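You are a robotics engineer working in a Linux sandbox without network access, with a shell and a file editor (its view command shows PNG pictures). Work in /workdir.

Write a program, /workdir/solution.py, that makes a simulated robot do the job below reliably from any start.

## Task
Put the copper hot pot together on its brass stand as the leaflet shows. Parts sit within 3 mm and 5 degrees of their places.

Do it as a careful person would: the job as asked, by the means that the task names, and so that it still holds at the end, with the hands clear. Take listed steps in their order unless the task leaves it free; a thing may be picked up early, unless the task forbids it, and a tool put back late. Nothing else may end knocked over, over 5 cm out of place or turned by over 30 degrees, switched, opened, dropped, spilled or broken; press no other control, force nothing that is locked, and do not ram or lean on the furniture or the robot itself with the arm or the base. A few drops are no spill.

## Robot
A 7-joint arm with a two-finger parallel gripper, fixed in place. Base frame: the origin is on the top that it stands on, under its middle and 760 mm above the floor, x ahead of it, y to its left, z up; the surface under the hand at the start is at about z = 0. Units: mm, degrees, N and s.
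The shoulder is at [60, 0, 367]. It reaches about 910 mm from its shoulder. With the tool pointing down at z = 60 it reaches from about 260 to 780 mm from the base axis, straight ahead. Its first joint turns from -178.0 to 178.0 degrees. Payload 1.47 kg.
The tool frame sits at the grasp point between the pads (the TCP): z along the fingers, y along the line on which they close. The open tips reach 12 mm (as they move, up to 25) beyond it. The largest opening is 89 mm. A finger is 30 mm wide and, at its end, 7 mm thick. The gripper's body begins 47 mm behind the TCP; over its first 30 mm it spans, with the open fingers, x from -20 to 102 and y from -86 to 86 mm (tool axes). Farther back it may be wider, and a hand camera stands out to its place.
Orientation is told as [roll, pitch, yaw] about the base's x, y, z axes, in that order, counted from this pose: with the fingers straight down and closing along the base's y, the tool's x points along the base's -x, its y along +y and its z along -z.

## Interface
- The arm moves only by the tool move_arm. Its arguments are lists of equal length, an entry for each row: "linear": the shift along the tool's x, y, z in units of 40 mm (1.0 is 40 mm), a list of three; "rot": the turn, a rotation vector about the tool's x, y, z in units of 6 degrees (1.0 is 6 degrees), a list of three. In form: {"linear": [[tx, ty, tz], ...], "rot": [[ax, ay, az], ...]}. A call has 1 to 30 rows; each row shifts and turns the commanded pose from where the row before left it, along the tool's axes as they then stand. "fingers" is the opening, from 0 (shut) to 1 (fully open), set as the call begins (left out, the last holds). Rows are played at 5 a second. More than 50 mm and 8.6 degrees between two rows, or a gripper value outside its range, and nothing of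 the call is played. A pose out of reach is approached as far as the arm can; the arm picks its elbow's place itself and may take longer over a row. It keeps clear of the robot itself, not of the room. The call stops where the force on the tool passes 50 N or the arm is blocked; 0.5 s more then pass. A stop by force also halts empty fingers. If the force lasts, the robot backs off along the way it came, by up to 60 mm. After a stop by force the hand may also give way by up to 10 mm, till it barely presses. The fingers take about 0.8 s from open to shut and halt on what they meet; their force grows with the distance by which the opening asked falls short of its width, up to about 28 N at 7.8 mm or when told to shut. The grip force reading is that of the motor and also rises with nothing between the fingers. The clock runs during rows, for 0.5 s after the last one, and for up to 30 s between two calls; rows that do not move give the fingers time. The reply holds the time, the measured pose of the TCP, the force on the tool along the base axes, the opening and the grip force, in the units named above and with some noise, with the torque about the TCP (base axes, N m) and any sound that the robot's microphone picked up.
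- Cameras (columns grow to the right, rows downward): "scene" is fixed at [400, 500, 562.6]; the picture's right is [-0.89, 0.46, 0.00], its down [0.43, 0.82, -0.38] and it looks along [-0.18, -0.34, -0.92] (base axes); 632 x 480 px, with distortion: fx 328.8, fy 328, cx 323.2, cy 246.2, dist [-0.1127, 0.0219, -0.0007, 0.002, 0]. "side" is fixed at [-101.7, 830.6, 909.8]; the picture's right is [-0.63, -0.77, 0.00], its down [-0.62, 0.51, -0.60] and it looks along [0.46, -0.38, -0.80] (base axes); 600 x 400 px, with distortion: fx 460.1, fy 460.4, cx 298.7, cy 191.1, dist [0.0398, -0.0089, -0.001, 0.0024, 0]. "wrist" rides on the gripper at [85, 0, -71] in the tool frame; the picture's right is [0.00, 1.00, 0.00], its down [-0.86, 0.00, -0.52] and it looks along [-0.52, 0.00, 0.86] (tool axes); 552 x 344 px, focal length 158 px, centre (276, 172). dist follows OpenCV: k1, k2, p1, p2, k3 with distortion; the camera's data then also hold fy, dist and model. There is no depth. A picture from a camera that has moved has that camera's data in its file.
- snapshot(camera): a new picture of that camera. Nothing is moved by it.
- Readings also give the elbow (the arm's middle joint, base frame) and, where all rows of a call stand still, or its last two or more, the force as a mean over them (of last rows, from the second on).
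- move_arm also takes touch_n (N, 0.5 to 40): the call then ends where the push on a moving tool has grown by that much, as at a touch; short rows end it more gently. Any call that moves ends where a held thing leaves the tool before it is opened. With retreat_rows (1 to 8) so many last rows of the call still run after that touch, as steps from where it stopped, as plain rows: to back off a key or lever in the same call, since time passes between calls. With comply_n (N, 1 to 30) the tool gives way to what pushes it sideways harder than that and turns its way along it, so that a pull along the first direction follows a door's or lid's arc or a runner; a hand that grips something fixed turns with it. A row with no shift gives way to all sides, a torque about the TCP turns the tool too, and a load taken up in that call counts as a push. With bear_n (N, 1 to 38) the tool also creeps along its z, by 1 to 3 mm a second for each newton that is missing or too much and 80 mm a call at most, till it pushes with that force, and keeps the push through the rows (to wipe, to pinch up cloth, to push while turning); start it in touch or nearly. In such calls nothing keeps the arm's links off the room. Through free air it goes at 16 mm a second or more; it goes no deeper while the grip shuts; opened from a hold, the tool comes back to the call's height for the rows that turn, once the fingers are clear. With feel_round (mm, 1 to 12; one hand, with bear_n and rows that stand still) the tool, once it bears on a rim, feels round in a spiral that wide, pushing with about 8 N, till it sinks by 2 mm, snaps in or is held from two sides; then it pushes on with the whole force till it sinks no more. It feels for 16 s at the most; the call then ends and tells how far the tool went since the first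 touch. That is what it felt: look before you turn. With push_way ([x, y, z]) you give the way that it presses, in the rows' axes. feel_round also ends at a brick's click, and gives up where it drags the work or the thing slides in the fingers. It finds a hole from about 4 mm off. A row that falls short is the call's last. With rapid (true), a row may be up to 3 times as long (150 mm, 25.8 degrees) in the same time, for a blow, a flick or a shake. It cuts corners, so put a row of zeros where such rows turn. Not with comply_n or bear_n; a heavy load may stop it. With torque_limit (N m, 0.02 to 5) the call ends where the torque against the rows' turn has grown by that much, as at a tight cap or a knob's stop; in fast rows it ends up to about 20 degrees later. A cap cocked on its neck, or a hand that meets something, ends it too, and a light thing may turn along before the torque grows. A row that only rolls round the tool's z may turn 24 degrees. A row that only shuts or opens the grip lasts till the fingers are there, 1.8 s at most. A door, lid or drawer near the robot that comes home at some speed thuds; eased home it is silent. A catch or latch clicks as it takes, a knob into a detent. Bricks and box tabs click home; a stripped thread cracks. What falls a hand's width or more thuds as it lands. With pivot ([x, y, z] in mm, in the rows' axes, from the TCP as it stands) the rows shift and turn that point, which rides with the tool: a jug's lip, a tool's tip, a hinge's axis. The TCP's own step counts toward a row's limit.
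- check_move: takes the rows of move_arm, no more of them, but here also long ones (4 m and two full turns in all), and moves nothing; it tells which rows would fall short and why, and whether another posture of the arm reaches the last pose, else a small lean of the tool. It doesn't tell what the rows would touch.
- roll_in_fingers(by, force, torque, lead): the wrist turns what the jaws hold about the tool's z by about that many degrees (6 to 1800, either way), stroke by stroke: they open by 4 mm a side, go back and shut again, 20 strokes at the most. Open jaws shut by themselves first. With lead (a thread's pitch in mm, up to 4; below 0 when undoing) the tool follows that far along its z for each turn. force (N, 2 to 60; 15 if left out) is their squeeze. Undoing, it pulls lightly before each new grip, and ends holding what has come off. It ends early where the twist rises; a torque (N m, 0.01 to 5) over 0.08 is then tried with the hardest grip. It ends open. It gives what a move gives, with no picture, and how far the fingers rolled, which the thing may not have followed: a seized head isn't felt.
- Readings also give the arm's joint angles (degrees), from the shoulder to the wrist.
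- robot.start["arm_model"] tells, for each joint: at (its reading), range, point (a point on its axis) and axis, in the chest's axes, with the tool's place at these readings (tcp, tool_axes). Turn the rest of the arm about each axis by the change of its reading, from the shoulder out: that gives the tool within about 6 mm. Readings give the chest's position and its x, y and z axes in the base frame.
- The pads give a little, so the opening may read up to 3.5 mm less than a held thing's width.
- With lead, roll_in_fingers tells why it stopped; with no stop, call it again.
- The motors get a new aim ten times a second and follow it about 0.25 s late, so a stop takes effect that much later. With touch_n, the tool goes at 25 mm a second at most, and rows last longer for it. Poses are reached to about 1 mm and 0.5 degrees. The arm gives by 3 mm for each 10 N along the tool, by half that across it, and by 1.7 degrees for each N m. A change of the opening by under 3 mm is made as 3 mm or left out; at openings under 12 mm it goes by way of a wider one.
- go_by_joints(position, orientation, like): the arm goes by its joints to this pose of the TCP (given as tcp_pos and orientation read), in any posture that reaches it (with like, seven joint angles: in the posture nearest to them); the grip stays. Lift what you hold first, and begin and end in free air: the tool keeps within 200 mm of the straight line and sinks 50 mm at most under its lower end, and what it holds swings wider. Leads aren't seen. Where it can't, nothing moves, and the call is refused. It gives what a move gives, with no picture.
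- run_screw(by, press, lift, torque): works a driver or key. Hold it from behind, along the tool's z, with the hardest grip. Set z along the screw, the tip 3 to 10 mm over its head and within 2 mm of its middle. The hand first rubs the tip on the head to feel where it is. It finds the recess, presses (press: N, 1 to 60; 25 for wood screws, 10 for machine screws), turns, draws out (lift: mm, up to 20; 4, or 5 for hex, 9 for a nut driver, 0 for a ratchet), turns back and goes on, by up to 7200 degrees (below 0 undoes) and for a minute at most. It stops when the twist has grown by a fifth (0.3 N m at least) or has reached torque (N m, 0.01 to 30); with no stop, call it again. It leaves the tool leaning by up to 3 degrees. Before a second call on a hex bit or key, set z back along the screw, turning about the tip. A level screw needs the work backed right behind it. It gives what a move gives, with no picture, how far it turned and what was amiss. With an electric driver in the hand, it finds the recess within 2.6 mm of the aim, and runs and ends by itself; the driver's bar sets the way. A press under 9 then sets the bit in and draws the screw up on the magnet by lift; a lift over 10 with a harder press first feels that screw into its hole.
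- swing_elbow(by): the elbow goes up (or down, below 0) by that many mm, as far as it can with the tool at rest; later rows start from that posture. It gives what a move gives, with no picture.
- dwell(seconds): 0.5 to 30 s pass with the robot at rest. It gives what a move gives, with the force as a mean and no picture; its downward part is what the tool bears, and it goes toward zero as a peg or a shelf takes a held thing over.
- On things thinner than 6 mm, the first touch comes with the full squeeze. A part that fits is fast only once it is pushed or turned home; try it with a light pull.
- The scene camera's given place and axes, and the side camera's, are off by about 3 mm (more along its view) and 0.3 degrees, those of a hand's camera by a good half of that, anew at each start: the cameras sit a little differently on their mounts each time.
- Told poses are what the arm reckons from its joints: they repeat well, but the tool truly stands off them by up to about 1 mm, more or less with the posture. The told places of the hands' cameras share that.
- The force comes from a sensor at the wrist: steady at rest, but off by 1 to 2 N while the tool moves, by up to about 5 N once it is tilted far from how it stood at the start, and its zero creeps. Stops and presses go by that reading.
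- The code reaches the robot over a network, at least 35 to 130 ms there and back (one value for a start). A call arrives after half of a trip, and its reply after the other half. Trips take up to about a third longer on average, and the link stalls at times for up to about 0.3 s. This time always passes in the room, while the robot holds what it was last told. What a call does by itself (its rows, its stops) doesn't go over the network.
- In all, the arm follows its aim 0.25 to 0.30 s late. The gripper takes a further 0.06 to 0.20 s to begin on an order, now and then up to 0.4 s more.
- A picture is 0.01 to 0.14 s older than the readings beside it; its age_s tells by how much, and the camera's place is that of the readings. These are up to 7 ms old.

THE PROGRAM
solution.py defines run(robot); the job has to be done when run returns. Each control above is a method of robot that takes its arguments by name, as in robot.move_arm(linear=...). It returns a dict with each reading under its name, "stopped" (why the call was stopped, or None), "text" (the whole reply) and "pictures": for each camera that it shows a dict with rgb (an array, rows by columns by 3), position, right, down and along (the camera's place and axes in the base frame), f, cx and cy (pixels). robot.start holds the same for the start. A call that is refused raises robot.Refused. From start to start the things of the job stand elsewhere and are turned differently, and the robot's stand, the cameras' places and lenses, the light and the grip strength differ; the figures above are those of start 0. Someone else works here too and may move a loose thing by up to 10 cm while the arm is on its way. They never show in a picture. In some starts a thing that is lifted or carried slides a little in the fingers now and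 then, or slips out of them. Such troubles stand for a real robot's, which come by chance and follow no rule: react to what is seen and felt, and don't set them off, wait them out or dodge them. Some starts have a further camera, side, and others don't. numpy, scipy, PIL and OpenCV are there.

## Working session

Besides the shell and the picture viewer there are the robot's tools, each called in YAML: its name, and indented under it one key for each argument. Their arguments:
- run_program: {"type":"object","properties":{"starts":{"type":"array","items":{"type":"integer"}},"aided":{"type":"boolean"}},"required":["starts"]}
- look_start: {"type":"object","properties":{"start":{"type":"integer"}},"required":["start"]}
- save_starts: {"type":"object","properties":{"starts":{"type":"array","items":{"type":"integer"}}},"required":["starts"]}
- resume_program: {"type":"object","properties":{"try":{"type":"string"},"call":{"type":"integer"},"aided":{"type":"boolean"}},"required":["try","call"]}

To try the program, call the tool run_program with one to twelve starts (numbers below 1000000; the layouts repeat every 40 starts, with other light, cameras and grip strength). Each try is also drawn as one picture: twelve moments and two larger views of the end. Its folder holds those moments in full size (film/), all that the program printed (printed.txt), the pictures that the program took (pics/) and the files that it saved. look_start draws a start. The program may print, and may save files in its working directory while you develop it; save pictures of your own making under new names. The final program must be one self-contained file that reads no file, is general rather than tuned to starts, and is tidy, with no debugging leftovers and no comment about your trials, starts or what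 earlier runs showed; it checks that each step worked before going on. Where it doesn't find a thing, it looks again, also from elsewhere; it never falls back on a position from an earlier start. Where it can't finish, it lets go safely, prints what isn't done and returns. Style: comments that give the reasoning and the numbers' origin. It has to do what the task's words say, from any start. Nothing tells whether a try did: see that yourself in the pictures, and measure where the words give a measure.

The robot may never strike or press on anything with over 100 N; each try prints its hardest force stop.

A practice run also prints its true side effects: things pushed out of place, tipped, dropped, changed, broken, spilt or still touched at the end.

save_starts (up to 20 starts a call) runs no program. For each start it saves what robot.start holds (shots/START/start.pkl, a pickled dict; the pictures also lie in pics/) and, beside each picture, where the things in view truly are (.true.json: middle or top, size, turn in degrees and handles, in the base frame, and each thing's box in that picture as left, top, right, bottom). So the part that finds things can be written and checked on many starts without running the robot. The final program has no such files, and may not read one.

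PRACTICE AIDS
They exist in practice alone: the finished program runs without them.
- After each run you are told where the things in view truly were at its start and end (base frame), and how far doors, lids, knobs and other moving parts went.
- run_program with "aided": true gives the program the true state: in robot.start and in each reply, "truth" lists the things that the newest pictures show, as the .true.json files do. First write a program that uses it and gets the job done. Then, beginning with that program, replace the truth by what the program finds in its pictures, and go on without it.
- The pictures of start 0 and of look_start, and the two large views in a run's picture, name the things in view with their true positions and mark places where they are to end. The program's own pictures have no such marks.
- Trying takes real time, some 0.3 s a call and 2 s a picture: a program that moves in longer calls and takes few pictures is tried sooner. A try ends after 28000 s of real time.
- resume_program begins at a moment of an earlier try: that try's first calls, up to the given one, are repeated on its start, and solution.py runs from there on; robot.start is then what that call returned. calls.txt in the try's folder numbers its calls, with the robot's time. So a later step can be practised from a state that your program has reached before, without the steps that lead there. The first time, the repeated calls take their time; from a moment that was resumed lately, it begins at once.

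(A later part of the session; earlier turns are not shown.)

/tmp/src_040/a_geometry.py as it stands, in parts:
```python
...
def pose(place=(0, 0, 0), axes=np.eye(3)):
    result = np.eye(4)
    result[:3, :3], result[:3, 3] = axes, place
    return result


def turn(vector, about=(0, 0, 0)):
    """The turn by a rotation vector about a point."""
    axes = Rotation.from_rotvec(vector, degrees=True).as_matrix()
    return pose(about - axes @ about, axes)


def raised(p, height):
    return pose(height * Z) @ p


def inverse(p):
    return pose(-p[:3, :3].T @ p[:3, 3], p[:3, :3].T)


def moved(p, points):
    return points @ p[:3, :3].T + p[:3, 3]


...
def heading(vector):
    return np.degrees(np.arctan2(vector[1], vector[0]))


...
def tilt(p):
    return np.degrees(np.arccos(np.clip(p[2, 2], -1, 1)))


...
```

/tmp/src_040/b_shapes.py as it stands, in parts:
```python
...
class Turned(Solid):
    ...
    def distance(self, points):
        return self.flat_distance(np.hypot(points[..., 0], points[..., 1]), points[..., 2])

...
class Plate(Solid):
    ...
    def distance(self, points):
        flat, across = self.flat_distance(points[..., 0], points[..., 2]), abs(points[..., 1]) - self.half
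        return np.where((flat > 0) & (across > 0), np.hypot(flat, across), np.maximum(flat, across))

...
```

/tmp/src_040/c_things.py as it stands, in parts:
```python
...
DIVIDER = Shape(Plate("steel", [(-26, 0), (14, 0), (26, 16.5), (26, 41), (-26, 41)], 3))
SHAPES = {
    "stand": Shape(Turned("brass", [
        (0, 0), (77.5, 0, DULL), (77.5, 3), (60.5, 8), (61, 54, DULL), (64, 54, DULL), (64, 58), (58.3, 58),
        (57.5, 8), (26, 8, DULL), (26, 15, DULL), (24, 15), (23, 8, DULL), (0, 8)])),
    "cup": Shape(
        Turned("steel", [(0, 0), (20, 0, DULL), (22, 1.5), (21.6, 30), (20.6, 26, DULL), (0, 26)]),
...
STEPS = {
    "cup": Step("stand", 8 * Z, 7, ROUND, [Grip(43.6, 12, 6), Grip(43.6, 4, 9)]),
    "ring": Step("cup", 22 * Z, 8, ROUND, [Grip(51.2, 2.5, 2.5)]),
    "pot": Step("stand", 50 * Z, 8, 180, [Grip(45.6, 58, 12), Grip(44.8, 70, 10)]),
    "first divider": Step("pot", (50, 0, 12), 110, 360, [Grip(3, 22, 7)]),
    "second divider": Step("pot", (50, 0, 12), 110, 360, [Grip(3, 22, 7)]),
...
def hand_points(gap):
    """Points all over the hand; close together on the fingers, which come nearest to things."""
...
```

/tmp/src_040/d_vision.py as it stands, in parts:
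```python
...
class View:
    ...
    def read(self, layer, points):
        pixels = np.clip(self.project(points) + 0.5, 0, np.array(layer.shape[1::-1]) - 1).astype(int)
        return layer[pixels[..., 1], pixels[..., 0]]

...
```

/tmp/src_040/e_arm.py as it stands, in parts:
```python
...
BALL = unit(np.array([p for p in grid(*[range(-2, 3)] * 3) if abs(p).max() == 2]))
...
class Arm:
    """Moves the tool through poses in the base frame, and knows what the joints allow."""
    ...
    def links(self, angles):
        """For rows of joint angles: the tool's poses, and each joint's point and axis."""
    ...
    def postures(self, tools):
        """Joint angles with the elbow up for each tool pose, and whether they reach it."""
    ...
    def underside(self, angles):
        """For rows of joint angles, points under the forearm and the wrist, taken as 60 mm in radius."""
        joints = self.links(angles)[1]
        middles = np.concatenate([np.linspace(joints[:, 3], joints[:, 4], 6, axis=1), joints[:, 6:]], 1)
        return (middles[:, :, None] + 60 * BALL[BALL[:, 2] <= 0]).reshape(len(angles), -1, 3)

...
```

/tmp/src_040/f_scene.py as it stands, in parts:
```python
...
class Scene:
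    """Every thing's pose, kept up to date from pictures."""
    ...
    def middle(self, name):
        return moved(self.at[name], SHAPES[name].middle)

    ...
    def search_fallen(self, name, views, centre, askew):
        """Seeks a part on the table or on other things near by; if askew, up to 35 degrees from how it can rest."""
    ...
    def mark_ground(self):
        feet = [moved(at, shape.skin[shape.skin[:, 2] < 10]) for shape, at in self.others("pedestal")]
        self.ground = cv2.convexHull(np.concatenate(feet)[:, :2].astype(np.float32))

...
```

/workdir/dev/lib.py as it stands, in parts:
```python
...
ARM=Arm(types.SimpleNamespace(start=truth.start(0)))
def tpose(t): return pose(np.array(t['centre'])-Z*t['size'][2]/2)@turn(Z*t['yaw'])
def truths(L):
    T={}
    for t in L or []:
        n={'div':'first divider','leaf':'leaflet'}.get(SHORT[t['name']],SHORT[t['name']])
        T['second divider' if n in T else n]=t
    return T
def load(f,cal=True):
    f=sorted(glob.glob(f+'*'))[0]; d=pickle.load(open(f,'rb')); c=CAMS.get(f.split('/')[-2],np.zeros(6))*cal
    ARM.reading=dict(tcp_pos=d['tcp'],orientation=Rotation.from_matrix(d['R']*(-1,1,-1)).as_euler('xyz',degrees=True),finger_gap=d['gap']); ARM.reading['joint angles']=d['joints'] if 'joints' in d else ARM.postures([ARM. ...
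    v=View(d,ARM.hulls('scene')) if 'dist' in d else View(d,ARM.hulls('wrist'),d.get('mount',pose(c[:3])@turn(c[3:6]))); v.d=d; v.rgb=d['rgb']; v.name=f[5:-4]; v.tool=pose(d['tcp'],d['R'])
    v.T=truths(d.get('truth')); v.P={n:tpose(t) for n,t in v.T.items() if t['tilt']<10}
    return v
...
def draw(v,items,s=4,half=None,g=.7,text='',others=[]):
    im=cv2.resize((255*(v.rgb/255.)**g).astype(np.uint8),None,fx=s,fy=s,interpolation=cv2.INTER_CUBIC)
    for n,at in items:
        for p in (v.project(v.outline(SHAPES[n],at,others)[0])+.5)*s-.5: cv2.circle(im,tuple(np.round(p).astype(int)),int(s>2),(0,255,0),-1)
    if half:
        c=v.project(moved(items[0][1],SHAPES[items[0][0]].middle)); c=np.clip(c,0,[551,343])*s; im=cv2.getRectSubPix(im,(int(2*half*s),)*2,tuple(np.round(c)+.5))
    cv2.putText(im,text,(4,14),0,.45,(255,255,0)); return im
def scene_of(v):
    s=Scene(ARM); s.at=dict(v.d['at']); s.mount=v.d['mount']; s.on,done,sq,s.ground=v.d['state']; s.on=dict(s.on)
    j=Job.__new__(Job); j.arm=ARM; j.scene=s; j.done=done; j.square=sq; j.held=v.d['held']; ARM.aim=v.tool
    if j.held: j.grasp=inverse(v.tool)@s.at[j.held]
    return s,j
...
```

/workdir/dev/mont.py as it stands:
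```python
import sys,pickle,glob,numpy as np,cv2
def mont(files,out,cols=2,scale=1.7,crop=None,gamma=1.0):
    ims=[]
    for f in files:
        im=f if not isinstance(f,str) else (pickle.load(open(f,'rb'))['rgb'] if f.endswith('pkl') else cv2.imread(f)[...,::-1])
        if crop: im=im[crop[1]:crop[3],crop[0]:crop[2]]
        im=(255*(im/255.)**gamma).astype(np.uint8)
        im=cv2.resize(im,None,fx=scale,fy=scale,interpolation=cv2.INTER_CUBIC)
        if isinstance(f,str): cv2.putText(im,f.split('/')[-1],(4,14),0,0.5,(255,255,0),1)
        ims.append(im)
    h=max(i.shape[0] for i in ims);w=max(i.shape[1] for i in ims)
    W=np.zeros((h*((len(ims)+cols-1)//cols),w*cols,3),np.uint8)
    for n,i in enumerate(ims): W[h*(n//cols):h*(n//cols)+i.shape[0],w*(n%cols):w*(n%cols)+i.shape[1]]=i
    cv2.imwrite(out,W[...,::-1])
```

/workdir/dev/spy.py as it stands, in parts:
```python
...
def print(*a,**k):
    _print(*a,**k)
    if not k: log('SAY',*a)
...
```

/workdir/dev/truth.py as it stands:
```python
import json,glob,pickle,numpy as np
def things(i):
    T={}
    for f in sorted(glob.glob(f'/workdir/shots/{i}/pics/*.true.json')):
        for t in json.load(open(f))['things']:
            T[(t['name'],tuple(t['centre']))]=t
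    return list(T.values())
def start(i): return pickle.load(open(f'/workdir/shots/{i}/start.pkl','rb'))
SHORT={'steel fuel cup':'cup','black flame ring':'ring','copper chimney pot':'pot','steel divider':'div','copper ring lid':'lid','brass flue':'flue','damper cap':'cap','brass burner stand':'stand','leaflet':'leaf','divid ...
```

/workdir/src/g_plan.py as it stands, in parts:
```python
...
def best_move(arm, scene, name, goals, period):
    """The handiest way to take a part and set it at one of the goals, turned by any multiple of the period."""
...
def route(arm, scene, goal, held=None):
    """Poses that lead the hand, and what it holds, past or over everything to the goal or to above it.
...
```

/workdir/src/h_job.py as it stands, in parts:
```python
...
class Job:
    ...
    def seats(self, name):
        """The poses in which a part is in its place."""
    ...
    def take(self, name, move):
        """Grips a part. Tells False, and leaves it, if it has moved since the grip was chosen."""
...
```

```bash
cd /workdir; for s in 5 12; do echo == $s; grep -v "search\|refit" runs/043_start$s/log.txt | cut -c1-200 | awk 'NR>6' | head -64; done
```

```text
== 5
[015 t111 c46] CHECK pot True [ 0.7 -0.3 -0. ] [ 0.   0.  -0.2] true-bel [-0.2 -1.7 -0.3] tilt 0 yaw -50 -50.0
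[015 t111 c46] move first divider 11.3 3 ('lean 0', [-110.0, 50.0], '[561.5   2.2  61.8] yaw -50.0 tilt 0.0')
[019 t136 c58] take first divider True q 0.49 gap 2.9 [-0.4, 0.1, 0.2]
[019 t136 c58]   grasp [ 0.1 -1.2 46.3] true-bel [-0.3  1.2 -0.4] tilt 0 yaw 135
[019 t136 c61] INJECT first divider 5 30 [502.8, 163.8, 162.0]
[019 t140 c61] SAY Setback with the first divider: the held thing left the tool.
[023 t165 c72] move first divider 7.3 3 ('lean 0', [-111.0, -111.0], '[490.7 198.3   6.5] yaw 135.3 tilt 0.0')
[031 t284 c97] FIND first divider [500.6 163.1  17.9] yaw 103.7 tilt 0.2 true-bel [18.2 35.2 27.3] tilt 90 yaw -45 cpu 83
[033 t293 c101] move first divider 8.8 3 ('lean 0', [-83.0, 50.0], '[561.8   2.4  61.9] yaw -49.7 tilt 0.0')
[035 t306 c107] SAY Setback with the first divider: the first divider isn't where it was.
[039 t328 c118] move first divider 7.3 3 ('lean 0', [-111.0, -111.0], '[490.7 198.3   6.5] yaw 135.3 tilt 0.0')
[047 t451 c146] FIND first divider [524.  150.3  11.7] yaw -44.7 tilt 90.3 true-bel [ 1.4 -0.8  0.5] tilt 90 yaw -45 cpu 83
[049 t462 c150] right first divider inf False
[049 t462 c150] drag first divider 57.7 (np.float64(15.0), array([22.6, -8.2,  0. ]))
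[057 t570 c180] FIND first divider [533.  145.3   1.3] yaw -43.1 tilt 90.2 true-bel [ 1.5  1.5 -0.7] tilt 90 yaw -43 cpu 39
[057 t570 c180] right first divider inf False
[057 t570 c180] drag first divider 114.1 (np.float64(30.0), array([18.,  0.,  0.]))
[061 t629 c201] FIND first divider [550.8 145.    1.5] yaw -42.8 tilt 90.2 true-bel [ 1.2 -0.6 -0.5] tilt 90 yaw -43 cpu 1
[061 t629 c201] right first divider inf False
[061 t629 c201] drag first divider inf False
[061 t629 c201] SAY Setback with the first divider: the hand can't get at the first divider.
[065 t670 c214] FIND first divider [550.7 145.    1.6] yaw -42.9 tilt 90.2 true-bel [ 1.2 -0.6 -0.4] tilt 90 yaw -43 cpu 1
[067 t681 c218] right first divider inf False
[067 t681 c218] drag first divider inf False
[067 t681 c218] SAY Setback with the first divider: the hand can't get at the first divider.
[071 t725 c232] FIND first divider [550.8 144.8   1.8] yaw -42.8 tilt 90.2 true-bel [ 1.1 -0.7 -0.2] tilt 90 yaw -43 cpu 1
[073 t736 c236] right first divider inf False
[073 t736 c236] drag first divider inf False
[073 t736 c236] SAY Setback with the first divider: the hand can't get at the first divider.
[077 t778 c249] FIND first divider [550.7 145.    1.6] yaw -42.9 tilt 90.2 true-bel [ 0.6  1.2 -0.5] tilt 90 yaw -43 cpu 1
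[079 t786 c253] right first divider inf False
[079 t786 c253] drag first divider inf False
[079 t786 c253] SAY Setback with the first divider: the hand can't get at the first divider.
[083 t831 c267] FIND first divider [550.9 144.9   1.5] yaw -42.7 tilt 90.2 true-bel [ 1.1 -0.6 -0.6] tilt 90 yaw -43 cpu 1
[085 t842 c271] right first divider inf False
[085 t842 c271] drag first divider inf False
[085 t842 c271] SAY Setback with the first divider: the hand can't get at the first divider.
[089 t888 c286] FIND first divider [550.7 145.    1.5] yaw -42.8 tilt 90.2 true-bel [ 1.2 -0.6 -0.6] tilt 90 yaw -43 cpu 1
[091 t899 c290] right first divider inf False
[091 t899 c290] drag first divider inf False
[091 t899 c290] SAY Setback with the first divider: the hand can't get at the first divider.
[095 t942 c304] FIND first divider [550.6 144.9   1.5] yaw -42.8 tilt 90.2 true-bel [ 0.8  1.2 -0.6] tilt 90 yaw -43 cpu 1
[097 t950 c308] right first divider inf False
[097 t950 c308] drag first divider inf False
[097 t950 c308] SAY Setback with the first divider: the hand can't get at the first divider.
[101 t993 c321] FIND first divider [550.7 145.    1.7] yaw -42.9 tilt 90.2 true-bel [ 1.2 -0.5 -0.4] tilt 90 yaw -43 cpu 1
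[103 t1003 c325] right first divider inf False
[103 t1003 c325] drag first divider inf False
[103 t1003 c325] SAY Setback with the first divider: the hand can't get at the first divider.
[103 t1016 c327] SAY FAILED the first divider isn't in its place after 12 tries
[103 t1016 c327] move second divider 8.3 3 ('lean 0', [71.0, 51.0], '[561.1   1.9  61.9] yaw -50.7 tilt 0.0')
[107 t1040 c339] take second divider True q 0.52 gap 2.9 [0.2, -0.3, 0.3]
[107 t1040 c339]   grasp [ 0.7  0.6 47.3] true-bel [ 0.4 -0.6 -0.3] tilt 0 yaw -45
[107 t1040 c342] INJECT second divider 9 19 [578.5, 87.5, 184.8]
[107 t1044 c342] SAY Setback with the second divider: the held thing left the tool.
[159 t1633 c479] FIND second divider [582.2  91.3  93.8] yaw -48.7 tilt 0.1 true-bel [ 2.5 -1.4 89.3] tilt 79 yaw 12 cpu 349
[161 t1644 c483] move second divider 9.7 3 ('lean 0', [59.0, 50.0], '[561.6   2.2  61.7] yaw -50.1 tilt 0.0')
[163 t1658 c488] take second divider False q 0.27 gap 18.8 [0.2, 0.3, 0.1]
[163 t1658 c488] move second divider 7.9 3 ('lean 0', [58.0, 50.0], '[561.6   2.2  61.7] yaw -50.1 tilt 0.0')
[165 t1670 c493] take second divider False q 0.42 gap 18.8 [0.3, 0.4, 0.1]
[165 t1670 c493] move second divider 7.9 3 ('lean 0', [56.0, 50.0], '[561.6   2.2  61.7] yaw -50.1 tilt 0.0')
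[168 t1691 c502] SAY Setback with the second divider: the second divider isn't between the fingers.
[256 t2725 c731] FIND second divider [594.5 116.4  96.2] yaw -45.9 tilt 0.1 true-bel [-23.4  12.6  91.6] tilt 79 yaw 12 cpu 578
[256 t2725 c731] SAY FAILED the second divider is nowhere to be seen
== 12
[015 t93 c46] CHECK pot True [-0.2  0.8  0.2] [ 0.   0.  -0.3] true-bel [ 0.2 -0.7  0.2] tilt 0 yaw 130 -50.4
[015 t93 c46] move first divider 9.4 3 ('lean 0', [-91.0, 58.0], '[632.1  74.4  62.2] yaw -50.4 tilt 0.0')
[019 t115 c58] take first divider True q 0.6 gap 2.9 [-0.1, -0.4, -0.6]
[019 t115 c58]   grasp [ 0.   0.  46.5] true-bel [-0.4 -0.1 -0. ] tilt 0 yaw 118
[019 t115 c61] INJECT first divider 4 29 [549.1, 227.3, 175.8]
[019 t119 c61] SAY Setback with the first divider: the held thing left the tool.
[023 t144 c73] move first divider 3.3 3 ('lean 0', [-91.0, -91.0], '[536.7 249.1   7.1] yaw 118.1 tilt 0.0')
[023 t159 c80] FIND first divider [536.7 249.1   7.1] yaw 118.1 tilt 0.0 true-bel [-21.7   0.  -11.4] tilt 0 yaw 99 cpu 0
[025 t166 c84] move first divider 9.4 3 ('lean 0', [-91.0, 58.0], '[632.3  74.5  62.1] yaw -50.3 tilt 0.0')
[027 t179 c91] SAY Setback with the first divider: the first divider isn't where it was.
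[031 t205 c104] move first divider 3.2 3 ('lean 0', [-90.0, -90.0], '[536.2 249.1   7.5] yaw 117.8 tilt 0.0')
[031 t216 c110] FIND first divider [536.2 249.1   7.5] yaw 117.8 tilt 0.0 true-bel [-4.  1. -2.] tilt 54 yaw 118 cpu 0
[033 t224 c114] move first divider 9.4 3 ('lean 0', [-90.0, 58.0], '[632.1  74.4  62.1] yaw -50.5 tilt 0.0')
[035 t235 c119] SAY Setback with the first divider: the first divider isn't where it was.
[039 t263 c132] move first divider 3.2 3 ('lean 0', [-90.0, -90.0], '[535.7 248.9   7.4] yaw 117.7 tilt 0.0')
[039 t277 c139] FIND first divider [535.7 248.9   7.4] yaw 117.7 tilt 0.0 true-bel [-3.7  0.7 -2.1] tilt 54 yaw 118 cpu 0
[041 t285 c143] move first divider 9.3 3 ('lean 0', [-90.0, 58.0], '[632.1  74.4  62.1] yaw -50.2 tilt 0.0')
[043 t296 c148] SAY Setback with the first divider: the first divider isn't where it was.
[047 t325 c161] move first divider 3.2 3 ('lean 0', [-90.0, -90.0], '[535.8 249.    7.3] yaw 117.7 tilt 0.0')
[047 t339 c167] FIND first divider [535.8 249.    7.3] yaw 117.7 tilt 0.0 true-bel [-4.1 -0.7 -2.2] tilt 54 yaw 118 cpu 0
[049 t346 c171] move first divider 9.4 3 ('lean 0', [-90.0, 58.0], '[632.1  74.2  62.1] yaw -50.4 tilt 0.0')
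[051 t357 c176] SAY Setback with the first divider: the first divider isn't where it was.
[055 t386 c188] move first divider 3.2 3 ('lean 0', [-90.0, -90.0], '[535.1 248.7   7.2] yaw 117.4 tilt 0.0')
[055 t400 c195] FIND first divider [535.1 248.7   7.2] yaw 117.4 tilt 0.0 true-bel [-3.3  0.5 -2.3] tilt 54 yaw 118 cpu 0
[057 t408 c199] move first divider 9.3 3 ('lean 0', [-90.0, 58.0], '[632.1  74.4  62.3] yaw -50.4 tilt 0.0')
[059 t421 c205] SAY Setback with the first divider: the first divider isn't where it was.
[063 t446 c218] move first divider 3.3 3 ('lean 0', [-91.0, -91.0], '[535.1 248.6   7.5] yaw 118.3 tilt 0.0')
[063 t461 c225] FIND first divider [535.1 248.6   7.5] yaw 118.3 tilt 0.0 true-bel [-3.2  0.4 -2.1] tilt 54 yaw 117 cpu 0
[065 t469 c229] move first divider 9.4 3 ('lean 0', [-91.0, 58.0], '[632.   74.2  62.3] yaw -50.5 tilt 0.0')
[067 t482 c236] SAY Setback with the first divider: the first divider isn't where it was.
[071 t511 c249] move first divider 3.2 3 ('lean 0', [-90.0, -90.0], '[535.3 248.6   7.4] yaw 117.4 tilt 0.0')
[071 t525 c256] FIND first divider [535.3 248.6   7.4] yaw 117.4 tilt 0.0 true-bel [-3.1  0.4 -2.1] tilt 54 yaw 118 cpu 0
[073 t534 c261] move first divider 9.3 3 ('lean 0', [-90.0, 58.0], '[632.1  74.2  62.3] yaw -50.6 tilt 0.0')
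[075 t547 c267] SAY Setback with the first divider: the first divider isn't where it was.
[079 t571 c279] move first divider 3.2 3 ('lean 0', [-90.0, -90.0], '[534.1 248.1   7.4] yaw 117.8 tilt 0.0')
[079 t586 c286] FIND first divider [534.1 248.1   7.4] yaw 117.8 tilt 0.0 true-bel [-2.7  0.7 -2.1] tilt 54 yaw 118 cpu 0
[081 t594 c290] move first divider 9.4 3 ('lean 0', [-90.0, 58.0], '[632.2  74.5  62.4] yaw -50.4 tilt 0.0')
[083 t606 c296] SAY Setback with the first divider: the first divider isn't where it was.
[087 t632 c309] move first divider 3.1 3 ('lean 0', [-90.0, -90.0], '[533.9 248.1   7.1] yaw 117.2 tilt 0.0')
[087 t643 c316] FIND first divider [533.9 248.1   7.1] yaw 117.2 tilt 0.0 true-bel [-2.8  0.9 -2.4] tilt 54 yaw 118 cpu 0
[089 t651 c320] move first divider 9.3 3 ('lean 0', [-90.0, 58.0], '[632.3  74.3  62.3] yaw -50.4 tilt 0.0')
[091 t664 c326] SAY Setback with the first divider: the first divider isn't where it was.
[095 t688 c338] move first divider 3.2 3 ('lean 0', [-90.0, -90.0], '[534.3 248.1   7.9] yaw 117.9 tilt 0.0')
[095 t703 c345] FIND first divider [534.3 248.1   7.9] yaw 117.9 tilt 0.0 true-bel [-3.1 -0.8 -1.6] tilt 54 yaw 117 cpu 0
[097 t711 c349] move first divider 9.4 3 ('lean 0', [-90.0, 58.0], '[632.1  74.4  62.4] yaw -50.4 tilt 0.0')
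[099 t723 c355] SAY Setback with the first divider: the first divider isn't where it was.
[103 t749 c368] move first divider 3.1 3 ('lean 0', [-90.0, -90.0], '[534.  248.    7.5] yaw 117.2 tilt 0.0')
[103 t761 c375] FIND first divider [534.  248.    7.5] yaw 117.2 tilt 0.0 true-bel [-2.6  0.8 -2. ] tilt 54 yaw 118 cpu 0
[105 t769 c379] move first divider 9.3 3 ('lean 0', [-90.0, 58.0], '[632.1  74.5  62.3] yaw -50.4 tilt 0.0')
[107 t782 c385] SAY Setback with the first divider: the first divider isn't where it was.
[107 t785 c387] SAY FAILED the first divider isn't in its place after 12 tries
[107 t785 c387] move second divider 16.1 3 ('lean 0', [90.0, 58.0], '[632.1  74.5  62.3] yaw -50.4 tilt 0.0')
[111 t807 c399] take second divider True q 0.65 gap 2.9 [0.4, 0.3, 0.5]
[111 t807 c399]   grasp [ 0.1  0.3 46.9] true-bel [ 0.4  0.1 -0.1] tilt 0 yaw -63
[111 t807 c402] INJECT second divider 7 18 [632.5, 184.2, 185.4]
[111 t811 c402] SAY Setback with the second divider: the held thing left the tool.
[115 t837 c414] move second divider 15.2 3 ('lean 15', [113.0, 113.0], '[577.1 270.2   7. ] yaw -62.8 tilt 0.0')
[119 t910 c433] FIND second divider [651.6 160.9   3.5] yaw 137.3 tilt 90.6 true-bel [ 0.9  0.6 -1.7] tilt 98 yaw 137 cpu 42
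[121 t921 c437] right second divider inf False
[121 t921 c437] drag second divider inf False
[121 t921 c437] SAY Setback with the second divider: the hand can't get at the second divider.
[125 t965 c451] FIND second divider [651.6 161.    3.6] yaw 136.8 tilt 90.6 true-bel [ 0.7  0.7 -1.6] tilt 98 yaw 137 cpu 1
[127 t976 c455] right second divider inf False
[127 t976 c455] drag second divider inf False
```

```bash
cd /workdir && grep -h "drag\|STOP" runs/043_start{1,21,27,34}/log.txt | cut -c1-200; python - <<'E'
import pickle,glob,numpy as np
last=None
for f in sorted(glob.glob('runs/043_start27/v_*.pkl')):
    d=pickle.load(open(f,'rb'))
    for t in d['truth'] or []:
        if 'leaflet' in t['name']:
            c=np.round(t['centre']).tolist()
            if c!=last: print(f,d['call'],c,d['tcp'].round())
            last=c; lf=f
E
```

```text
[025 t224 c85] drag first divider 60.9 (np.float64(30.0), array([-90.,   0.,   0.]))
[099 t985 c346] drag flue -29.1 (np.float64(22.0), array([65. , 11.5,  0. ]))
[038 t300 c123] STOP stopped in row 11: the held thing left the tool; the commanded pose is now the measured one [653.2, 118.8, 88.8] [0.3, -0.3, -0.7]
[047 t414 c156] STOP stopped in row 6: the held thing left the tool; the commanded pose is now the measured one [678.5, 122.3, 101.0] [-0.5, 0.1, -1.0]
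[053 t489 c174] drag first divider 30.9 (np.float64(15.0), array([24. , 41.6,  0. ]))
[060 t598 c209] STOP stopped in row 23: the held thing left the tool; the commanded pose is now the measured one [681.9, 33.0, 46.1] [0.2, -0.1, -0.7]
[111 t1234 c398] drag second divider 63.8 (np.float64(15.0), array([88.6, 15.6,  0. ]))
[119 t1355 c428] drag second divider 52.2 (np.float64(15.0), array([53.2,  9.4,  0. ]))
[126 t1505 c470] STOP stopped in row 9: the held thing left the tool; the commanded pose is now the measured one [624.7, 55.5, 85.8] [-0.8, 0.9, 1.2]
[178 t2036 c664] STOP stopped in row 6: the held thing left the tool; the commanded pose is now the measured one [372.6, 288.9, 74.2] [-1.0, 0.6, 0.8]
[025 t218 c86] drag first divider 30.1 (np.float64(15.0), array([-47.3,  -8.3,   0. ]))
runs/043_start27/v_000_sweep.pkl 4 [328.0, -283.0, 133.0] [ 254. -417.  380.]
runs/043_start27/v_055_look_round.pkl 210 [324.0, -286.0, 133.0] [ 605. -205.  123.]
```

```bash
cd /workdir && grep -v "search\|refit" runs/043_start27/log.txt | cut -c1-200 | sed -n 8,34p; python - <<'E'
import pickle,glob,numpy as np
for f in sorted(glob.glob('runs/043_start27/v_*.pkl'))[44:58]:
    d=pickle.load(open(f,'rb'))
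    c=[np.round(t['centre']).tolist() for t in d['truth'] or [] if 'leaflet' in t['name']]
    print(f[17:],d['call'],c,d['tcp'].round(),np.round(d['joints']).tolist())
print(d['at']['leaflet'].round(2))
E
cat dev/lib.py; sed -n 60,200p src/f_scene.py
```

```text
[015 t112 c48] move first divider 8.1 3 ('lean 0', [65.0, 50.0], '[491.8   3.5  62.4] yaw -49.6 tilt 0.0')
[019 t137 c59] take first divider True q 0.53 gap 2.8 [0.0, 0.0, 0.4]
[019 t137 c59]   grasp [ 0.4 -0.8 47.1] true-bel [-0.3  0.8 -0.2] tilt 0 yaw -42
[019 t137 c62] INJECT first divider 7 17 [503.0, 83.5, 184.8]
[019 t141 c62] SAY Setback with the first divider: the held thing left the tool.
[035 t342 c107] FIND first divider [711.2 -19.9  41.1] yaw 141.7 tilt 179.3 true-bel [ 0.6  1.1 -0.4] tilt 180 yaw 142 cpu 113
[037 t354 c111] right first divider 54.7 (np.float64(23.0), np.float64(23.0), [[-45.0, 19.0, -101.0], [-19.0, 59.0, -32.0]], '[619.9   5.   41.1] yaw 51.7 tilt 179.3')
[040 t398 c125] take first divider True q 0.66 gap 2.8 [1.6, 0.2, -0.3]
[040 t398 c125]   grasp [-7.7  0.4 -1.7] true-bel [-0.3 -1.1 -0.1] tilt 179 yaw 142
[040 t406 c129] lower first divider 0.2 [0.6, 0.7, 1.0] True gap 2.8 off [0.2 0.6]
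[044 t435 c143] FIND first divider [621.6   5.5  40.8] yaw 51.0 tilt 179.3 true-bel [ 0.4  1.5 -0.7] tilt 180 yaw 52 cpu 1
[044 t435 c143] right first divider 29.8 (np.float64(38.0), np.float64(53.0), [[-24.0, 83.0, -30.0], [44.0, 85.0, -139.0]], '[ 635.  -150.7   26. ] yaw -90.0 tilt 89.3')
[047 t476 c157] take first divider True q 0.62 gap 2.8 [-0.1, 1.0, 2.1]
[047 t476 c157]   grasp [-14.2   0.   -1.6] true-bel [-0.9  0.7 -0.1] tilt 179 yaw 53
[047 t490 c166] lower first divider 1.2 [-0.8, 0.4, 2.4] True gap 2.8 off [1.3 0.4]
[051 t519 c181] FIND first divider [ 635.9 -149.3   26.1] yaw -89.8 tilt 89.3 true-bel [0.5 1.3 0.3] tilt 90 yaw -100 cpu 1
[051 t519 c181] right first divider 27.9 (np.float64(37.0), np.float64(52.0), [[-54.0, 48.0, -49.0], [-9.0, -57.0, -1.0]], '[ 605.  -205.2    0. ] yaw 165.0 tilt 0.0')
[054 t562 c195] take first divider True q 0.69 gap 2.8 [0.5, 1.6, 0.3]
[054 t562 c195]   grasp [-20.3   0.5  25. ] true-bel [-1.1  0.   1.5] tilt 90 yaw -149
[054 t575 c202] lower first divider 0.6 [2.1, 1.6, -0.1] True gap 2.8 off [1.2 0.2]
[058 t609 c218] FIND first divider [ 607.  -204.1    0.4] yaw 165.7 tilt 0.0 true-bel [ 1.3  1.7 -0.1] tilt 0 yaw 165 cpu 1
[058 t609 c218] move first divider 27.8 3 ('lean 0', [-6.0, 62.0], '[426.7  79.6  62.6] yaw 130.6 tilt 0.0')
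[062 t633 c231] take first divider True q 0.61 gap 2.8 [-0.1, 0.5, 0.2]
[062 t633 c231]   grasp [ 0.1 -0.3 47.1] true-bel [-0.7  1.6 -0.4] tilt 0 yaw 166
[063 t639 c233] HOVER first divider true-bel [0.6 1.2 0.6] tilt 0 yaw 130
[063 t658 c237] lower first divider -0.3 [-0.3, 0.3, 0.8] True gap 2.8 off [ 0.2 -0.6]
[065 t671 c243] CHECK first divider True [0.1 0.1 0. ] [0.  0.  0.1] true-bel [-0.5  0.4 -0.2] tilt 0 yaw 130 130.8
v_044_look_round.pkl 143 [[328.0, -283.0, 133.0]] [619.   4. 124.] [-2.0, 33.0, 2.0, 107.0, -2.0, 40.0, 46.0]
v_045_take.pkl 147 [[328.0, -283.0, 133.0]] [622.   6.  95.] [-18.0, 39.0, 20.0, 105.0, -20.0, 39.0, -71.0]
v_046_take.pkl 149 [[328.0, -283.0, 133.0]] [622.   5.  94.] [13.0, 38.0, -14.0, 106.0, 14.0, 38.0, 75.0]
v_047_take.pkl 157 [[328.0, -283.0, 133.0]] [628.  13.  31.] [11.0, 69.0, -0.0, 61.0, -25.0, 81.0, -31.0]
v_048_look_round.pkl 172 [[328.0, -283.0, 133.0]] [ 635. -131.  130.] [-18.0, 38.0, 6.0, 98.0, -5.0, 44.0, -132.0]
v_049_look_round.pkl 176 [[328.0, -283.0, 133.0]] [ 635. -130.  129.] [-6.0, 38.0, -8.0, 98.0, 7.0, 44.0, 131.0]
v_050_look_round.pkl 179 [[328.0, -283.0, 133.0]] [ 635. -130.  130.] [-29.0, 39.0, 19.0, 98.0, -17.0, 46.0, -34.0]
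v_051_look_round.pkl 181 [[328.0, -283.0, 133.0]] [ 634. -130.  129.] [-14.0, 37.0, 1.0, 99.0, -1.0, 44.0, 45.0]
v_052_take.pkl 185 [[328.0, -283.0, 133.0]] [ 636. -128.  106.] [-28.0, 42.0, 18.0, 98.0, -18.0, 43.0, -74.0]
v_053_take.pkl 187 [[328.0, -283.0, 133.0]] [ 636. -129.  106.] [2.0, 42.0, -16.0, 98.0, 16.0, 43.0, 75.0]
v_054_take.pkl 195 [[328.0, -283.0, 133.0]] [ 636. -118.   34.] [4.0, 53.0, -6.0, 94.0, -48.0, 46.0, -51.0]
v_055_look_round.pkl 210 [[324.0, -286.0, 133.0]] [ 605. -205.  123.] [-33.0, 38.0, 14.0, 100.0, -12.0, 44.0, -127.0]
v_056_look_round.pkl 214 [[324.0, -286.0, 133.0]] [ 605. -205.  123.] [0.0, 40.0, -24.0, 100.0, 22.0, 45.0, 121.0]
v_057_look_round.pkl 216 [[324.0, -286.0, 133.0]] [ 605. -205.  124.] [-31.0, 38.0, 12.0, 100.0, -10.0, 43.0, -38.0]
[[  -0.6    -0.8     0.    327.57]
 [   0.8    -0.6     0.   -284.84]
 [   0.      0.      1.     -0.  ]
 [   0.      0.      0.      1.  ]]
import sys,pickle,glob,time,os; sys.path.insert(0,'/workdir/dev'); os.chdir('/workdir')
for f in sorted(glob.glob('/workdir/src/*.py')): exec(compile(open(f).read(),f,'exec'))
from mont import mont
from truth import SHORT
np.set_printoptions(precision=2,suppress=True,linewidth=200)
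CAMS=pickle.load(open('/workdir/dev/cams.pkl','rb'))
import types,truth
ARM=Arm(types.SimpleNamespace(start=truth.start(0)))
def tpose(t): return pose(np.array(t['centre'])-Z*t['size'][2]/2)@turn(Z*t['yaw'])
def truths(L):
    T={}
    for t in L or []:
        n={'div':'first divider','leaf':'leaflet'}.get(SHORT[t['name']],SHORT[t['name']])
        T['second divider' if n in T else n]=t
    return T
def load(f,cal=True):
    f=sorted(glob.glob(f+'*'))[0]; d=pickle.load(open(f,'rb')); c=CAMS.get(f.split('/')[-2],np.zeros(6))*cal
    ARM.reading=dict(tcp_pos=d['tcp'],orientation=Rotation.from_matrix(d['R']*(-1,1,-1)).as_euler('xyz',degrees=True),finger_gap=d['gap']); ARM.reading['joint angles']=d['joints'] if 'joints' in d else ARM.postures([ARM.tool])[0][0]
    v=View(d,ARM.hulls('scene')) if 'dist' in d else View(d,ARM.hulls('wrist'),d.get('mount',pose(c[:3])@turn(c[3:6]))); v.d=d; v.rgb=d['rgb']; v.name=f[5:-4]; v.tool=pose(d['tcp'],d['R'])
    v.T=truths(d.get('truth')); v.P={n:tpose(t) for n,t in v.T.items() if t['tilt']<10}
    return v
def oth(v,n): return [(SHAPES[m],p) for m,p in v.P.items() if m!=n]
def draw(v,items,s=4,half=None,g=.7,text='',others=[]):
    im=cv2.resize((255*(v.rgb/255.)**g).astype(np.uint8),None,fx=s,fy=s,interpolation=cv2.INTER_CUBIC)
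    for n,at in items:
        for p in (v.project(v.outline(SHAPES[n],at,others)[0])+.5)*s-.5: cv2.circle(im,tuple(np.round(p).astype(int)),int(s>2),(0,255,0),-1)
    if half:
        c=v.project(moved(items[0][1],SHAPES[items[0][0]].middle)); c=np.clip(c,0,[551,343])*s; im=cv2.getRectSubPix(im,(int(2*half*s),)*2,tuple(np.round(c)+.5))
    cv2.putText(im,text,(4,14),0,.45,(255,255,0)); return im
def scene_of(v):
    s=Scene(ARM); s.at=dict(v.d['at']); s.mount=v.d['mount']; s.on,done,sq,s.ground=v.d['state']; s.on=dict(s.on)
    j=Job.__new__(Job); j.arm=ARM; j.scene=s; j.done=done; j.square=sq; j.held=v.d['held']; ARM.aim=v.tool
    if j.held: j.grasp=inverse(v.tool)@s.at[j.held]
    return s,j
import json
def loadpic(f):
    d=json.load(open(f[:-4]+'.json')); d['rgb']=cv2.imread(f)[...,::-1].copy()
    if 'wrist' in f:
        cam=pose(d['position'],np.transpose([d[k] for k in('right','down','along')]))
        T=cam@inverse(pose((85,0,-71),np.transpose([(0,1,0),unit(np.array((-.857,0,-.515))),unit(np.array((-.515,0,.857)))])))
        ARM.reading=dict(tcp_pos=T[:3,3],orientation=Rotation.from_matrix(T[:3,:3]*(-1,1,-1)).as_euler('xyz',degrees=True),finger_gap=88.8); ARM.reading['joint angles']=ARM.postures([ARM.tool])[0][0]
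    v=View(d,ARM.hulls('wrist' if 'wrist' in f else 'scene')); v.rgb=d['rgb']; return v
            self.move(name, unspun(fits[best], self.at[name]) if shape.round else fits[best])
        return merits[best] > THERE

    def best_fit(self, name, views, guesses, others, slack, allowed=lambda at: True):
        """The best that can be made of these guesses, as (quality, pose)."""
        shape, found = SHAPES[name], []
        for at in guesses:
            at = face(shape, fit(shape, at, views, others, slack), views, others)
            at = fit(shape, at, views, others, slack)
            found.append((quality(shape, at, views, others) * allowed(at), at))
            if found[-1][0] > SURE:
                break
        return best_of(found)

    def can_rest(self, name, at):
        """Whether a part could lie like this: sunk into nothing, and either level or propped by something."""
        skin = moved(at, SHAPES[name].skin)
        rooms = np.min([shape.distance(there, skin) for shape, there in self.others(name)], 0)
        level = min(abs(tilt(at) - norm(FALLS[name].rests))) < 6 and skin[:, 2].min() < 3
        return (rooms < -1).mean() < 0.1 and skin[:, 2].min() > -4 and (level or rooms.min() < 4)

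    def search_table(self, name, views, centre, reach, rest=0 * X):
        """Seeks a thing that stands on the table, or that rests there after the given turn."""
        shape, others, pitch = SHAPES[name], self.others(name), SHAPES[name].bound / 8
        guesses = guess_by_colour(shape, shape.stances([rest]), square(centre, reach, pitch), views, others)
        return self.best_fit(name, views, guesses, others, (1.5 * pitch + 2, 1.5 * pitch + 2, 0, 0, 0, 10))

    def search_fallen(self, name, views, centre, askew):
        """Seeks a part on the table or on other things near by; if askew, up to 35 degrees from how it can rest."""
        shape, others = SHAPES[name], self.others(name)
        views = [view.without(others) for view in views]
        stances, places = shape.stances(FALLS[name].rests, 10), square(centre, 90 if askew else 130, 3)
        if askew:
            leans = np.random.default_rng(0).uniform(-35, 35, (500, 3)) * (1, 1, 0)
            stances = [shape.grounded(turn(lean) @ stance) for lean, stance in zip(leans, itertools.cycle(stances))]
        tops = self.skyline(name, "leaflet", within=0)(places)
        guesses = guess_by_edges(shape, stances, np.r_[places, (places + np.outer(tops, Z))[tops > 0]], views, others)
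        slack = (4, 4, 6, 10, 10, 10) if askew else (4, 4, 1, 0, 0, 8)
        return self.best_fit(name, views, guesses, others, slack, functools.partial(self.can_rest, name))

    def shows(self, name, view):
        return quality(SHAPES[name], self.at[name], [view], self.others(name)) > THERE

    def missing(self, name, view):
        """Whether a picture should show a thing and doesn't."""
        return view.outline(SHAPES[name], self.at[name], self.others(name))[2] > 0.45 and not self.shows(name, view)

    def refresh(self, view, held=None):
        """Finds again what this picture should show and doesn't: someone may have moved it by 10 cm."""
        views = [view]
        for name in [name for name in self.at if name not in ("pedestal", held, *DIVIDERS)]:
            if not self.missing(name, view) or (name in self.on and self.shows(self.on[name], view)):
                continue
            shape, at = SHAPES[name], self.at[name]
            views[1:] = views[1:] or [self.look("scene")]
            stack = [other for other in self.at if self.bottom(other) == self.bottom(name)]
            middle, pitch = self.middle(name), shape.bound / 8
            stances = [turn(angle * Z, middle) @ at for angle in ([0] if shape.round else range(-45, 46, 15))]
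            guesses = guess_by_colour(shape, stances, square((0, 0), 120, pitch), views, self.others(*stack))
            slack = pitch + 3, pitch + 3, 0, 0, 0, 10 * (not shape.round)
            merit, now = self.best_fit(name, views, guesses, self.others(*stack), slack)
            if merit > SEEN and apart(now, at) > 12:  # less is within a far view's error
                print(f"The {name} has moved by {apart(now, at):.0f} mm.")
                self.move(self.bottom(name), now @ inverse(at) @ self.at[self.bottom(name)])

    def calibrate(self, views):
        """Finds how the hand's camera sits on its mount, from pictures of the stand taken all round."""
        start, others = self.at["stand"], self.others("stand")
        spread = np.array([1.5, 1.5, 2, 0.2, 0.2, 0.2, 4, 4, 0.5])  # the mount's stated errors, and the stand's

        def sightings(y):
            change = spread * y
            self.mount, self.at["stand"] = pose(change[:3]) @ turn(change[3:6]), pose(change[6:]) @ start
            for view in views:
                view.remount(self.mount)
            return [(view, SHAPES["stand"], self.at["stand"], others) for view in views]

        sightings(align(sightings, np.zeros(9), (5, 3, 2, 1.5)))

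    def outside(self, places):
        """How far places lie outside the ground that the things stood on, which is surely table."""
        return np.array([-cv2.pointPolygonTest(self.ground, tuple(place[:2]), True) for place in places])

    def mark_ground(self):
        feet = [moved(at, shape.skin[shape.skin[:, 2] < 10]) for shape, at in self.others("pedestal")]
        self.ground = cv2.convexHull(np.concatenate(feet)[:, :2].astype(np.float32))

    def skyline(self, *without, within=16):
        """A function that tells for points how high things stand within so many mm of them."""
        heights, cell = np.zeros((600, 600), np.float32), 4  # 1.2 m to each side, beyond the arm's reach

        def cells(points):
            return tuple(np.moveaxis(np.clip(points[..., :2] / cell + 300, 0, 599).astype(int), -1, 0))

        for shape, at in self.others(*without):
            skin = moved(at, shape.skin)
            np.maximum.at(heights, cells(skin), skin[:, 2])
        heights = cv2.dilate(heights, cv2.getStructuringElement(cv2.MORPH_ELLIPSE, (2 * within // cell + 1,) * 2))
        return lambda points: heights[cells(points)]
```

```bash
cd /workdir && sed -n 1,200p src/e_arm.py | grep -n "def underside" -A16; sed -n 190,212p runs/043_start27/calls.txt; cat > /tmp/l27.py <<'E'
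exec(open('/workdir/dev/lib.py').read())
v=load('runs/043_start27/v_054'); s,j=scene_of(v)
goal=pose((605,-205.2,0))@turn(165*Z); tool=goal@inverse(j.grasp)
L=SHAPES['leaflet']; at=s.at['leaflet']
way=route(ARM,s,tool,j.held)+[tool,raised(tool,50)]
ang,ok=ARM.postures(np.array(way)); un=ARM.underside(ang)
for w,a,u in zip(way,ang,un): print(w[:3,3].round(),round(180-tilt(w)),a.round(),L.distance(at,u,80).min().round(),L.distance(at,moved(w,hand_points(3)),80).min().round())
E
python /tmp/l27.py
```

```text
84:    def underside(self, angles):
85-        """For rows of joint angles, points under the forearm and the wrist, taken as 60 mm in radius."""
86-        joints = self.links(angles)[1]
87-        middles = np.concatenate([np.linspace(joints[:, 3], joints[:, 4], 6, axis=1), joints[:, 6:]], 1)
88-        return (middles[:, :, None] + 60 * BALL[BALL[:, 2] <= 0]).reshape(len(angles), -1, 3)
89-
90-    def hulls(self, camera):
91-        """Sets of points round the pieces of the robot that a camera sees."""
92-        if camera == "wrist":  # the fingers, and the gripper's body across the foot of the picture
93-            blocks = hand_blocks(self.gap)[0] + [[(-20, 28, -200, 200, -47), (-20, 28, -200, 200, -80)]]
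94-            return [moved(self.tool, np.concatenate([grid(s[:2], s[2:4], s[4:]) for s in block])) for block in blocks]
95-        joints = [*self.links(np.array([self.reading["joint angles"]]))[1][0], self.tool[:3, 3]]
96-        return [np.r_[a + 80 * BALL, b + 80 * BALL] for a, b in zip([self.foot] + joints, joints)]
97-
98-    def play(self, poses, **options):
99-        """Runs through the poses, one a row. Tells whether a touch ended it; any other stop is a Setback."""
100-        poses = [*poses, poses[-1]]  # a row at rest lets the arm settle
190 554.0 s move_arm
191 555.3 s move_arm
192 558.9 s move_arm
193 560.0 s move_arm
194 561.5 s move_arm
195 561.6 s snapshot
196 563.8 s move_arm
197 564.8 s swing_elbow
198 567.1 s move_arm
199 568.7 s swing_elbow
200 570.8 s move_arm
201 572.5 s move_arm
202 574.7 s move_arm
203 576.2 s move_arm
204 578.1 s move_arm
205 580.6 s move_arm
206 583.1 s move_arm
207 584.3 s swing_elbow
208 586.6 s move_arm
209 587.9 s swing_elbow
210 588.0 s snapshot
211 594.8 s move_arm
212 598.5 s move_arm
[ 636. -118.   54.] 37 [ -1.  50.   0.  94. -52.  50. -50.] 80.0 80.0
[ 634. -123.   55.] 35 [ -2.  48.   0.  98. -54.  45. -43.] 80.0 80.0
[ 632. -127.   56.] 34 [ -4.  46.   0. 101. -57.  41. -35.] 80.0 80.0
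[ 630. -132.   57.] 33 [ -6.  45.   0. 103. -60.  37. -27.] 80.0 80.0
[ 628. -136.   57.] 32 [ -7.  44.   0. 106. -63.  33. -19.] 80.0 80.0
[ 626. -141.   58.] 31 [ -9.  43.   0. 108. -67.  29. -10.] 80.0 80.0
[ 624. -145.   59.] 31 [-11.  42.   0. 109. -73.  25.  -1.] 80.0 80.0
[ 622. -150.   59.] 31 [-13.  41.   0. 111. -79.  22.  10.] 80.0 80.0
[ 620. -154.   59.] 32 [-15.  41.   0. 111. -86.  18.  21.] 80.0 80.0
[ 618. -159.   59.] 33 [-17.  41.   0. 111. -95.  16.  34.] 80.0 80.0
[ 616. -163.   59.] 34 [ -18.   41.    0.  111. -105.   13.   49.] 80.0 80.0
[ 614. -168.   59.] 35 [ -19.   41.    0.  110. -116.   11.   66.] 80.0 80.0
[ 612. -172.   59.] 37 [ -20.   41.    0.  109. -129.   10.   84.] 80.0 80.0
[ 610. -177.   58.] 39 [ -20.   42.    0.  109. -143.   10.  104.] 80.0 80.0
[ 608. -181.   57.] 41 [-13.  47.   0. 127.  15. -35. -41.] 80.0 80.0
[ 606. -185.   57.] 43 [-16.  48.   0. 128.   8. -39. -31.] 80.0 80.0
[ 604. -190.   56.] 45 [-18.  50.   0. 128.   3. -43. -22.] 79.0 80.0
[ 602. -194.   54.] 47 [-21.  52.   0. 128.  -2. -47. -14.] 61.0 80.0
[ 600. -199.   53.] 50 [-23.  54.   0. 127.  -6. -51.  -7.] 44.0 80.0
[ 598. -203.   53.] 52 [-25.  56.   0. 127. -10. -55.  -0.] 28.0 79.0
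[ 598. -203.   53.] 52 [-25.  56.   0. 127. -10. -55.  -0.] 28.0 79.0
[ 598. -203.   31.] 52 [-25.  60.   0. 124. -10. -56.  -1.] 17.0 68.0
[ 598. -203.   81.] 52 [-25.  50.   0. 130. -10. -53.   0.] 41.0 80.0
```

```bash
cd /workdir && grep -l "best_move" dev/*.py /tmp/*.py | head; cat dev/truth.py; ls shots | wc -l; grep -n "def distance" -A12 src/b_shapes.py; grep -n "^BALL" src/*.py; sed -n 80,110p src/c_things.py
```

```text
dev/spy.py
/tmp/e10.py
/tmp/e2.py
/tmp/final_040.py
import json,glob,pickle,numpy as np
def things(i):
    T={}
    for f in sorted(glob.glob(f'/workdir/shots/{i}/pics/*.true.json')):
        for t in json.load(open(f))['things']:
            T[(t['name'],tuple(t['centre']))]=t
    return list(T.values())
def start(i): return pickle.load(open(f'/workdir/shots/{i}/start.pkl','rb'))
SHORT={'steel fuel cup':'cup','black flame ring':'ring','copper chimney pot':'pot','steel divider':'div','copper ring lid':'lid','brass flue':'flue','damper cap':'cap','brass burner stand':'stand','leaflet':'leaf','divider rack':'rack'}
40
49:    def distance(self, points):
50-        return self.flat_distance(np.hypot(points[..., 0], points[..., 1]), points[..., 2])
51-
52-    def edges(self, eye, spacing):
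53-        """Points and directions on the creases, and on the contours as seen from the eye."""
54-        for (radius, z), sharp in zip(self.corners, self.sharp):
55-            if sharp and radius > 0:
56-                points = self.circle(radius, z, spacing)
57-                yield points, np.cross(Z, points)
58-        for (r0, z0), (r1, z1) in self.sides:
59-            if abs(z1 - z0) > 5:
60-                cosine = (r0 + (r1 - r0) * (eye[2] - z0) / (z1 - z0)) / (norm(eye[:2]) + 1e-9)
61-                for side in (-1, 1) if abs(cosine) < 1 else ():
--
80:    def distance(self, points):
81-        flat, across = self.flat_distance(points[..., 0], points[..., 2]), abs(points[..., 1]) - self.half
82-        return np.where((flat > 0) & (across > 0), np.hypot(flat, across), np.maximum(flat, across))
83-
84-    def edges(self, eye, spacing):
85-        for (x0, z0), (x1, z1) in self.sides:
86-            a, b, half = x0 * X + z0 * Z, x1 * X + z1 * Z, self.half * Y
87-            for start, end in (a - half, b - half), (a + half, b + half), (a - half, a + half):
88-                yield along(start, end, spacing), end - start
89-
90-
91-class Shape:
92-    """A thing's solids. Its origin is the middle of its underside, with z up."""
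--
105:    def distance(self, at, points, limit=30):
106-        """Signed distance of points from the thing at that pose, told up to a limit."""
107-        result = np.full(points.shape[:-1], float(limit))
108-        offsets = points - moved(at, self.middle)
109-        near = np.einsum("...i,...i", offsets, offsets) < (self.bound + limit) ** 2
110-        if near.any():
111-            each = [s.distance(moved(inverse(at @ s.at), points[near])) for s in self.solids]
112-            result[near] = np.minimum(np.min(each, 0), limit)
113-        return result
114-
115-    def grounded(self, at):
116-        """The thing turned as in that pose, on the table with its middle over the origin."""
117-        return pose(-np.r_[moved(at, self.middle)[:2], moved(at, self.skin)[:, 2].min()]) @ at
src/e_arm.py:3:BALL = unit(np.array([p for p in grid(*[range(-2, 3)] * 3) if abs(p).max() == 2]))
# A part that falls: the turns, from upright on, after which it can rest on the table, and the ways to pinch it.
Fall = collections.namedtuple("Fall", "rests pinches")
FALLS = {
    "cup": Fall(np.outer((0, 90, 180), X), across(43.6, 15) + endwise(30)),
    "ring": Fall(np.outer((0, 90, 180), X), across(51.2, 5) + endwise(20)),
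    "pot": Fall([0 * X], across(44, 85)),
    "lid": Fall([0 * X], across(53, 33)),
    "flue": Fall(np.outer((0, 93.5, 180), X), across(42.5, 31) + endwise(66)),
    "cap": Fall(np.outer((0, 124, 180), X), across(42, 9) + endwise(30)),
    **dict.fromkeys(DIVIDERS, Fall([0 * X, 90 * X, -90 * X, 54 * Y, 90 * Y, -90 * Y, 180 * Y],
                                   across(3, 21, (0, 180)) + across(52, 31, (90, 270)) + endwise(41))),
}

# ------------------------------------------------------------ hand and arm

OPEN = 89


def tip(gap):
    """How far the finger tips reach beyond the TCP: they swing on links 55 mm long."""
    return np.sqrt(55 ** 2 - (gap / 2 - 9) ** 2) - 29.7


def hand_blocks(gap):
    """The hand as blocks, each spanned between two sections (x0, x1, y0, y1, z) in the tool's axes.

    The sizes are the stated ones, filled in from pictures of the hand.
    """
    y, z = gap / 2, tip(gap)
    finger = [
        [(-16, 16, y, y + 7, z), (-16, 16, y, y + 7, z - 9)],
```

```bash
cd /workdir && cat > /tmp/rad.py <<'E'
exec(open('/workdir/dev/lib.py').read())
from multiprocessing import Pool
def one(a):
    i,R=a
    arm=Arm(types.SimpleNamespace(start=truth.start(i)))
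    def underside(angles):
        joints = arm.links(angles)[1]
        middles = np.concatenate([np.linspace(joints[:, 3], joints[:, 4], 6, axis=1), joints[:, 6:]], 1)
        return (middles[:, :, None] + R * BALL[BALL[:, 2] <= 0]).reshape(len(angles), -1, 3)
    arm.underside=underside
    T=truths(truth.things(i)); s=Scene(arm); s.at.update({n:tpose(t) for n,t in T.items()})
    if 'leaflet' not in s.at or 'stand' not in s.at or 'rack' not in s.at:
        fs=sorted(glob.glob(f'runs/*_start{i}/v_*take.pkl')+glob.glob(f'runs/*_start{i+200}/v_*take.pkl'))
        for f in fs:
            d=pickle.load(open(f,'rb'))
            for n,at in d.get('at',{}).items():
                if n in SHAPES: s.at.setdefault(n,at)
            if 'leaflet' in s.at: break
    j=Job.__new__(Job); j.arm=arm; j.scene=s; j.done=[]; j.square=130; s.mark_ground(); out=[]
    for n in STEPS:
        m=best_move(arm,s,n,j.seats(n),STEPS[n].period); out.append(f"{m.cost:4.0f}")
        s.at[n]=m.goal if m.hold is not None else j.seats(n)[0]; j.done.append(n)
    return ''.join(out)
with Pool(6) as p:
    r=p.map(one,[(i,R) for i in range(40) for R in (60,72)])
for i in range(40):
    if r[2*i]!=r[2*i+1]: print(i,r[2*i],'|',r[2*i+1])
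E
time python /tmp/rad.py
```

```text
real	0m31.647s
user	0m59.577s
sys	0m0.351s
```

```bash
cd /workdir && cat > /tmp/c12.py <<'E'
exec(open('/workdir/dev/lib.py').read())
ims=[]
for base in (20,28):
    vs=[load(f'runs/043_start12/v_{k:03d}') for k in range(base,base+4)]
    s,j=scene_of(vs[-1]); n='first divider'
    print([(np.round(t['centre']).tolist(),t['tilt'],t['yaw']) for t in vs[-1].d['truth'] if 'divider' in t['name']])
    for askew in False,True:
        m,at=s.search_fallen(n,vs,s.middle(n),askew); print(askew,round(m,2),moved(at,DIVIDER.middle),tilt(at),heading(at[:,0]))
        if not askew: ims+=[draw(v,[(n,at)],s=4,half=35,text=v.name[-22:]) for v in vs]
cv2.imwrite('/tmp/c12.png',np.vstack([np.hstack(ims[:4]),np.hstack(ims[4:])]))
E
time python /tmp/c12.py
```

```text
[([579.0, 271.0, 27.0], 0, -62.0), ([547.0, 230.0, 39.0], 0, 99.0), ([558.0, 260.0, 9.0], 0, 118.0)]
False 0.48 [546.72 229.67  38.48] 8.537736462515939e-07 98.80990024110302
True 0.5 [541.96 231.74  36.91] 13.050210728043444 -83.5785124610537
[([579.0, 272.0, 27.0], 0, -62.0), ([539.0, 246.0, 30.0], 54, 118.0), ([558.0, 260.0, 9.0], 0, 118.0)]
False 0.29 [529.97 158.85  20.1 ] 0.0 -120.19639474038941
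True 0.24 [616.5  197.1   28.06] 50.35840512380374 -37.3179203700098
real	2m20.085s
user	2m24.876s
sys	0m0.384s
```

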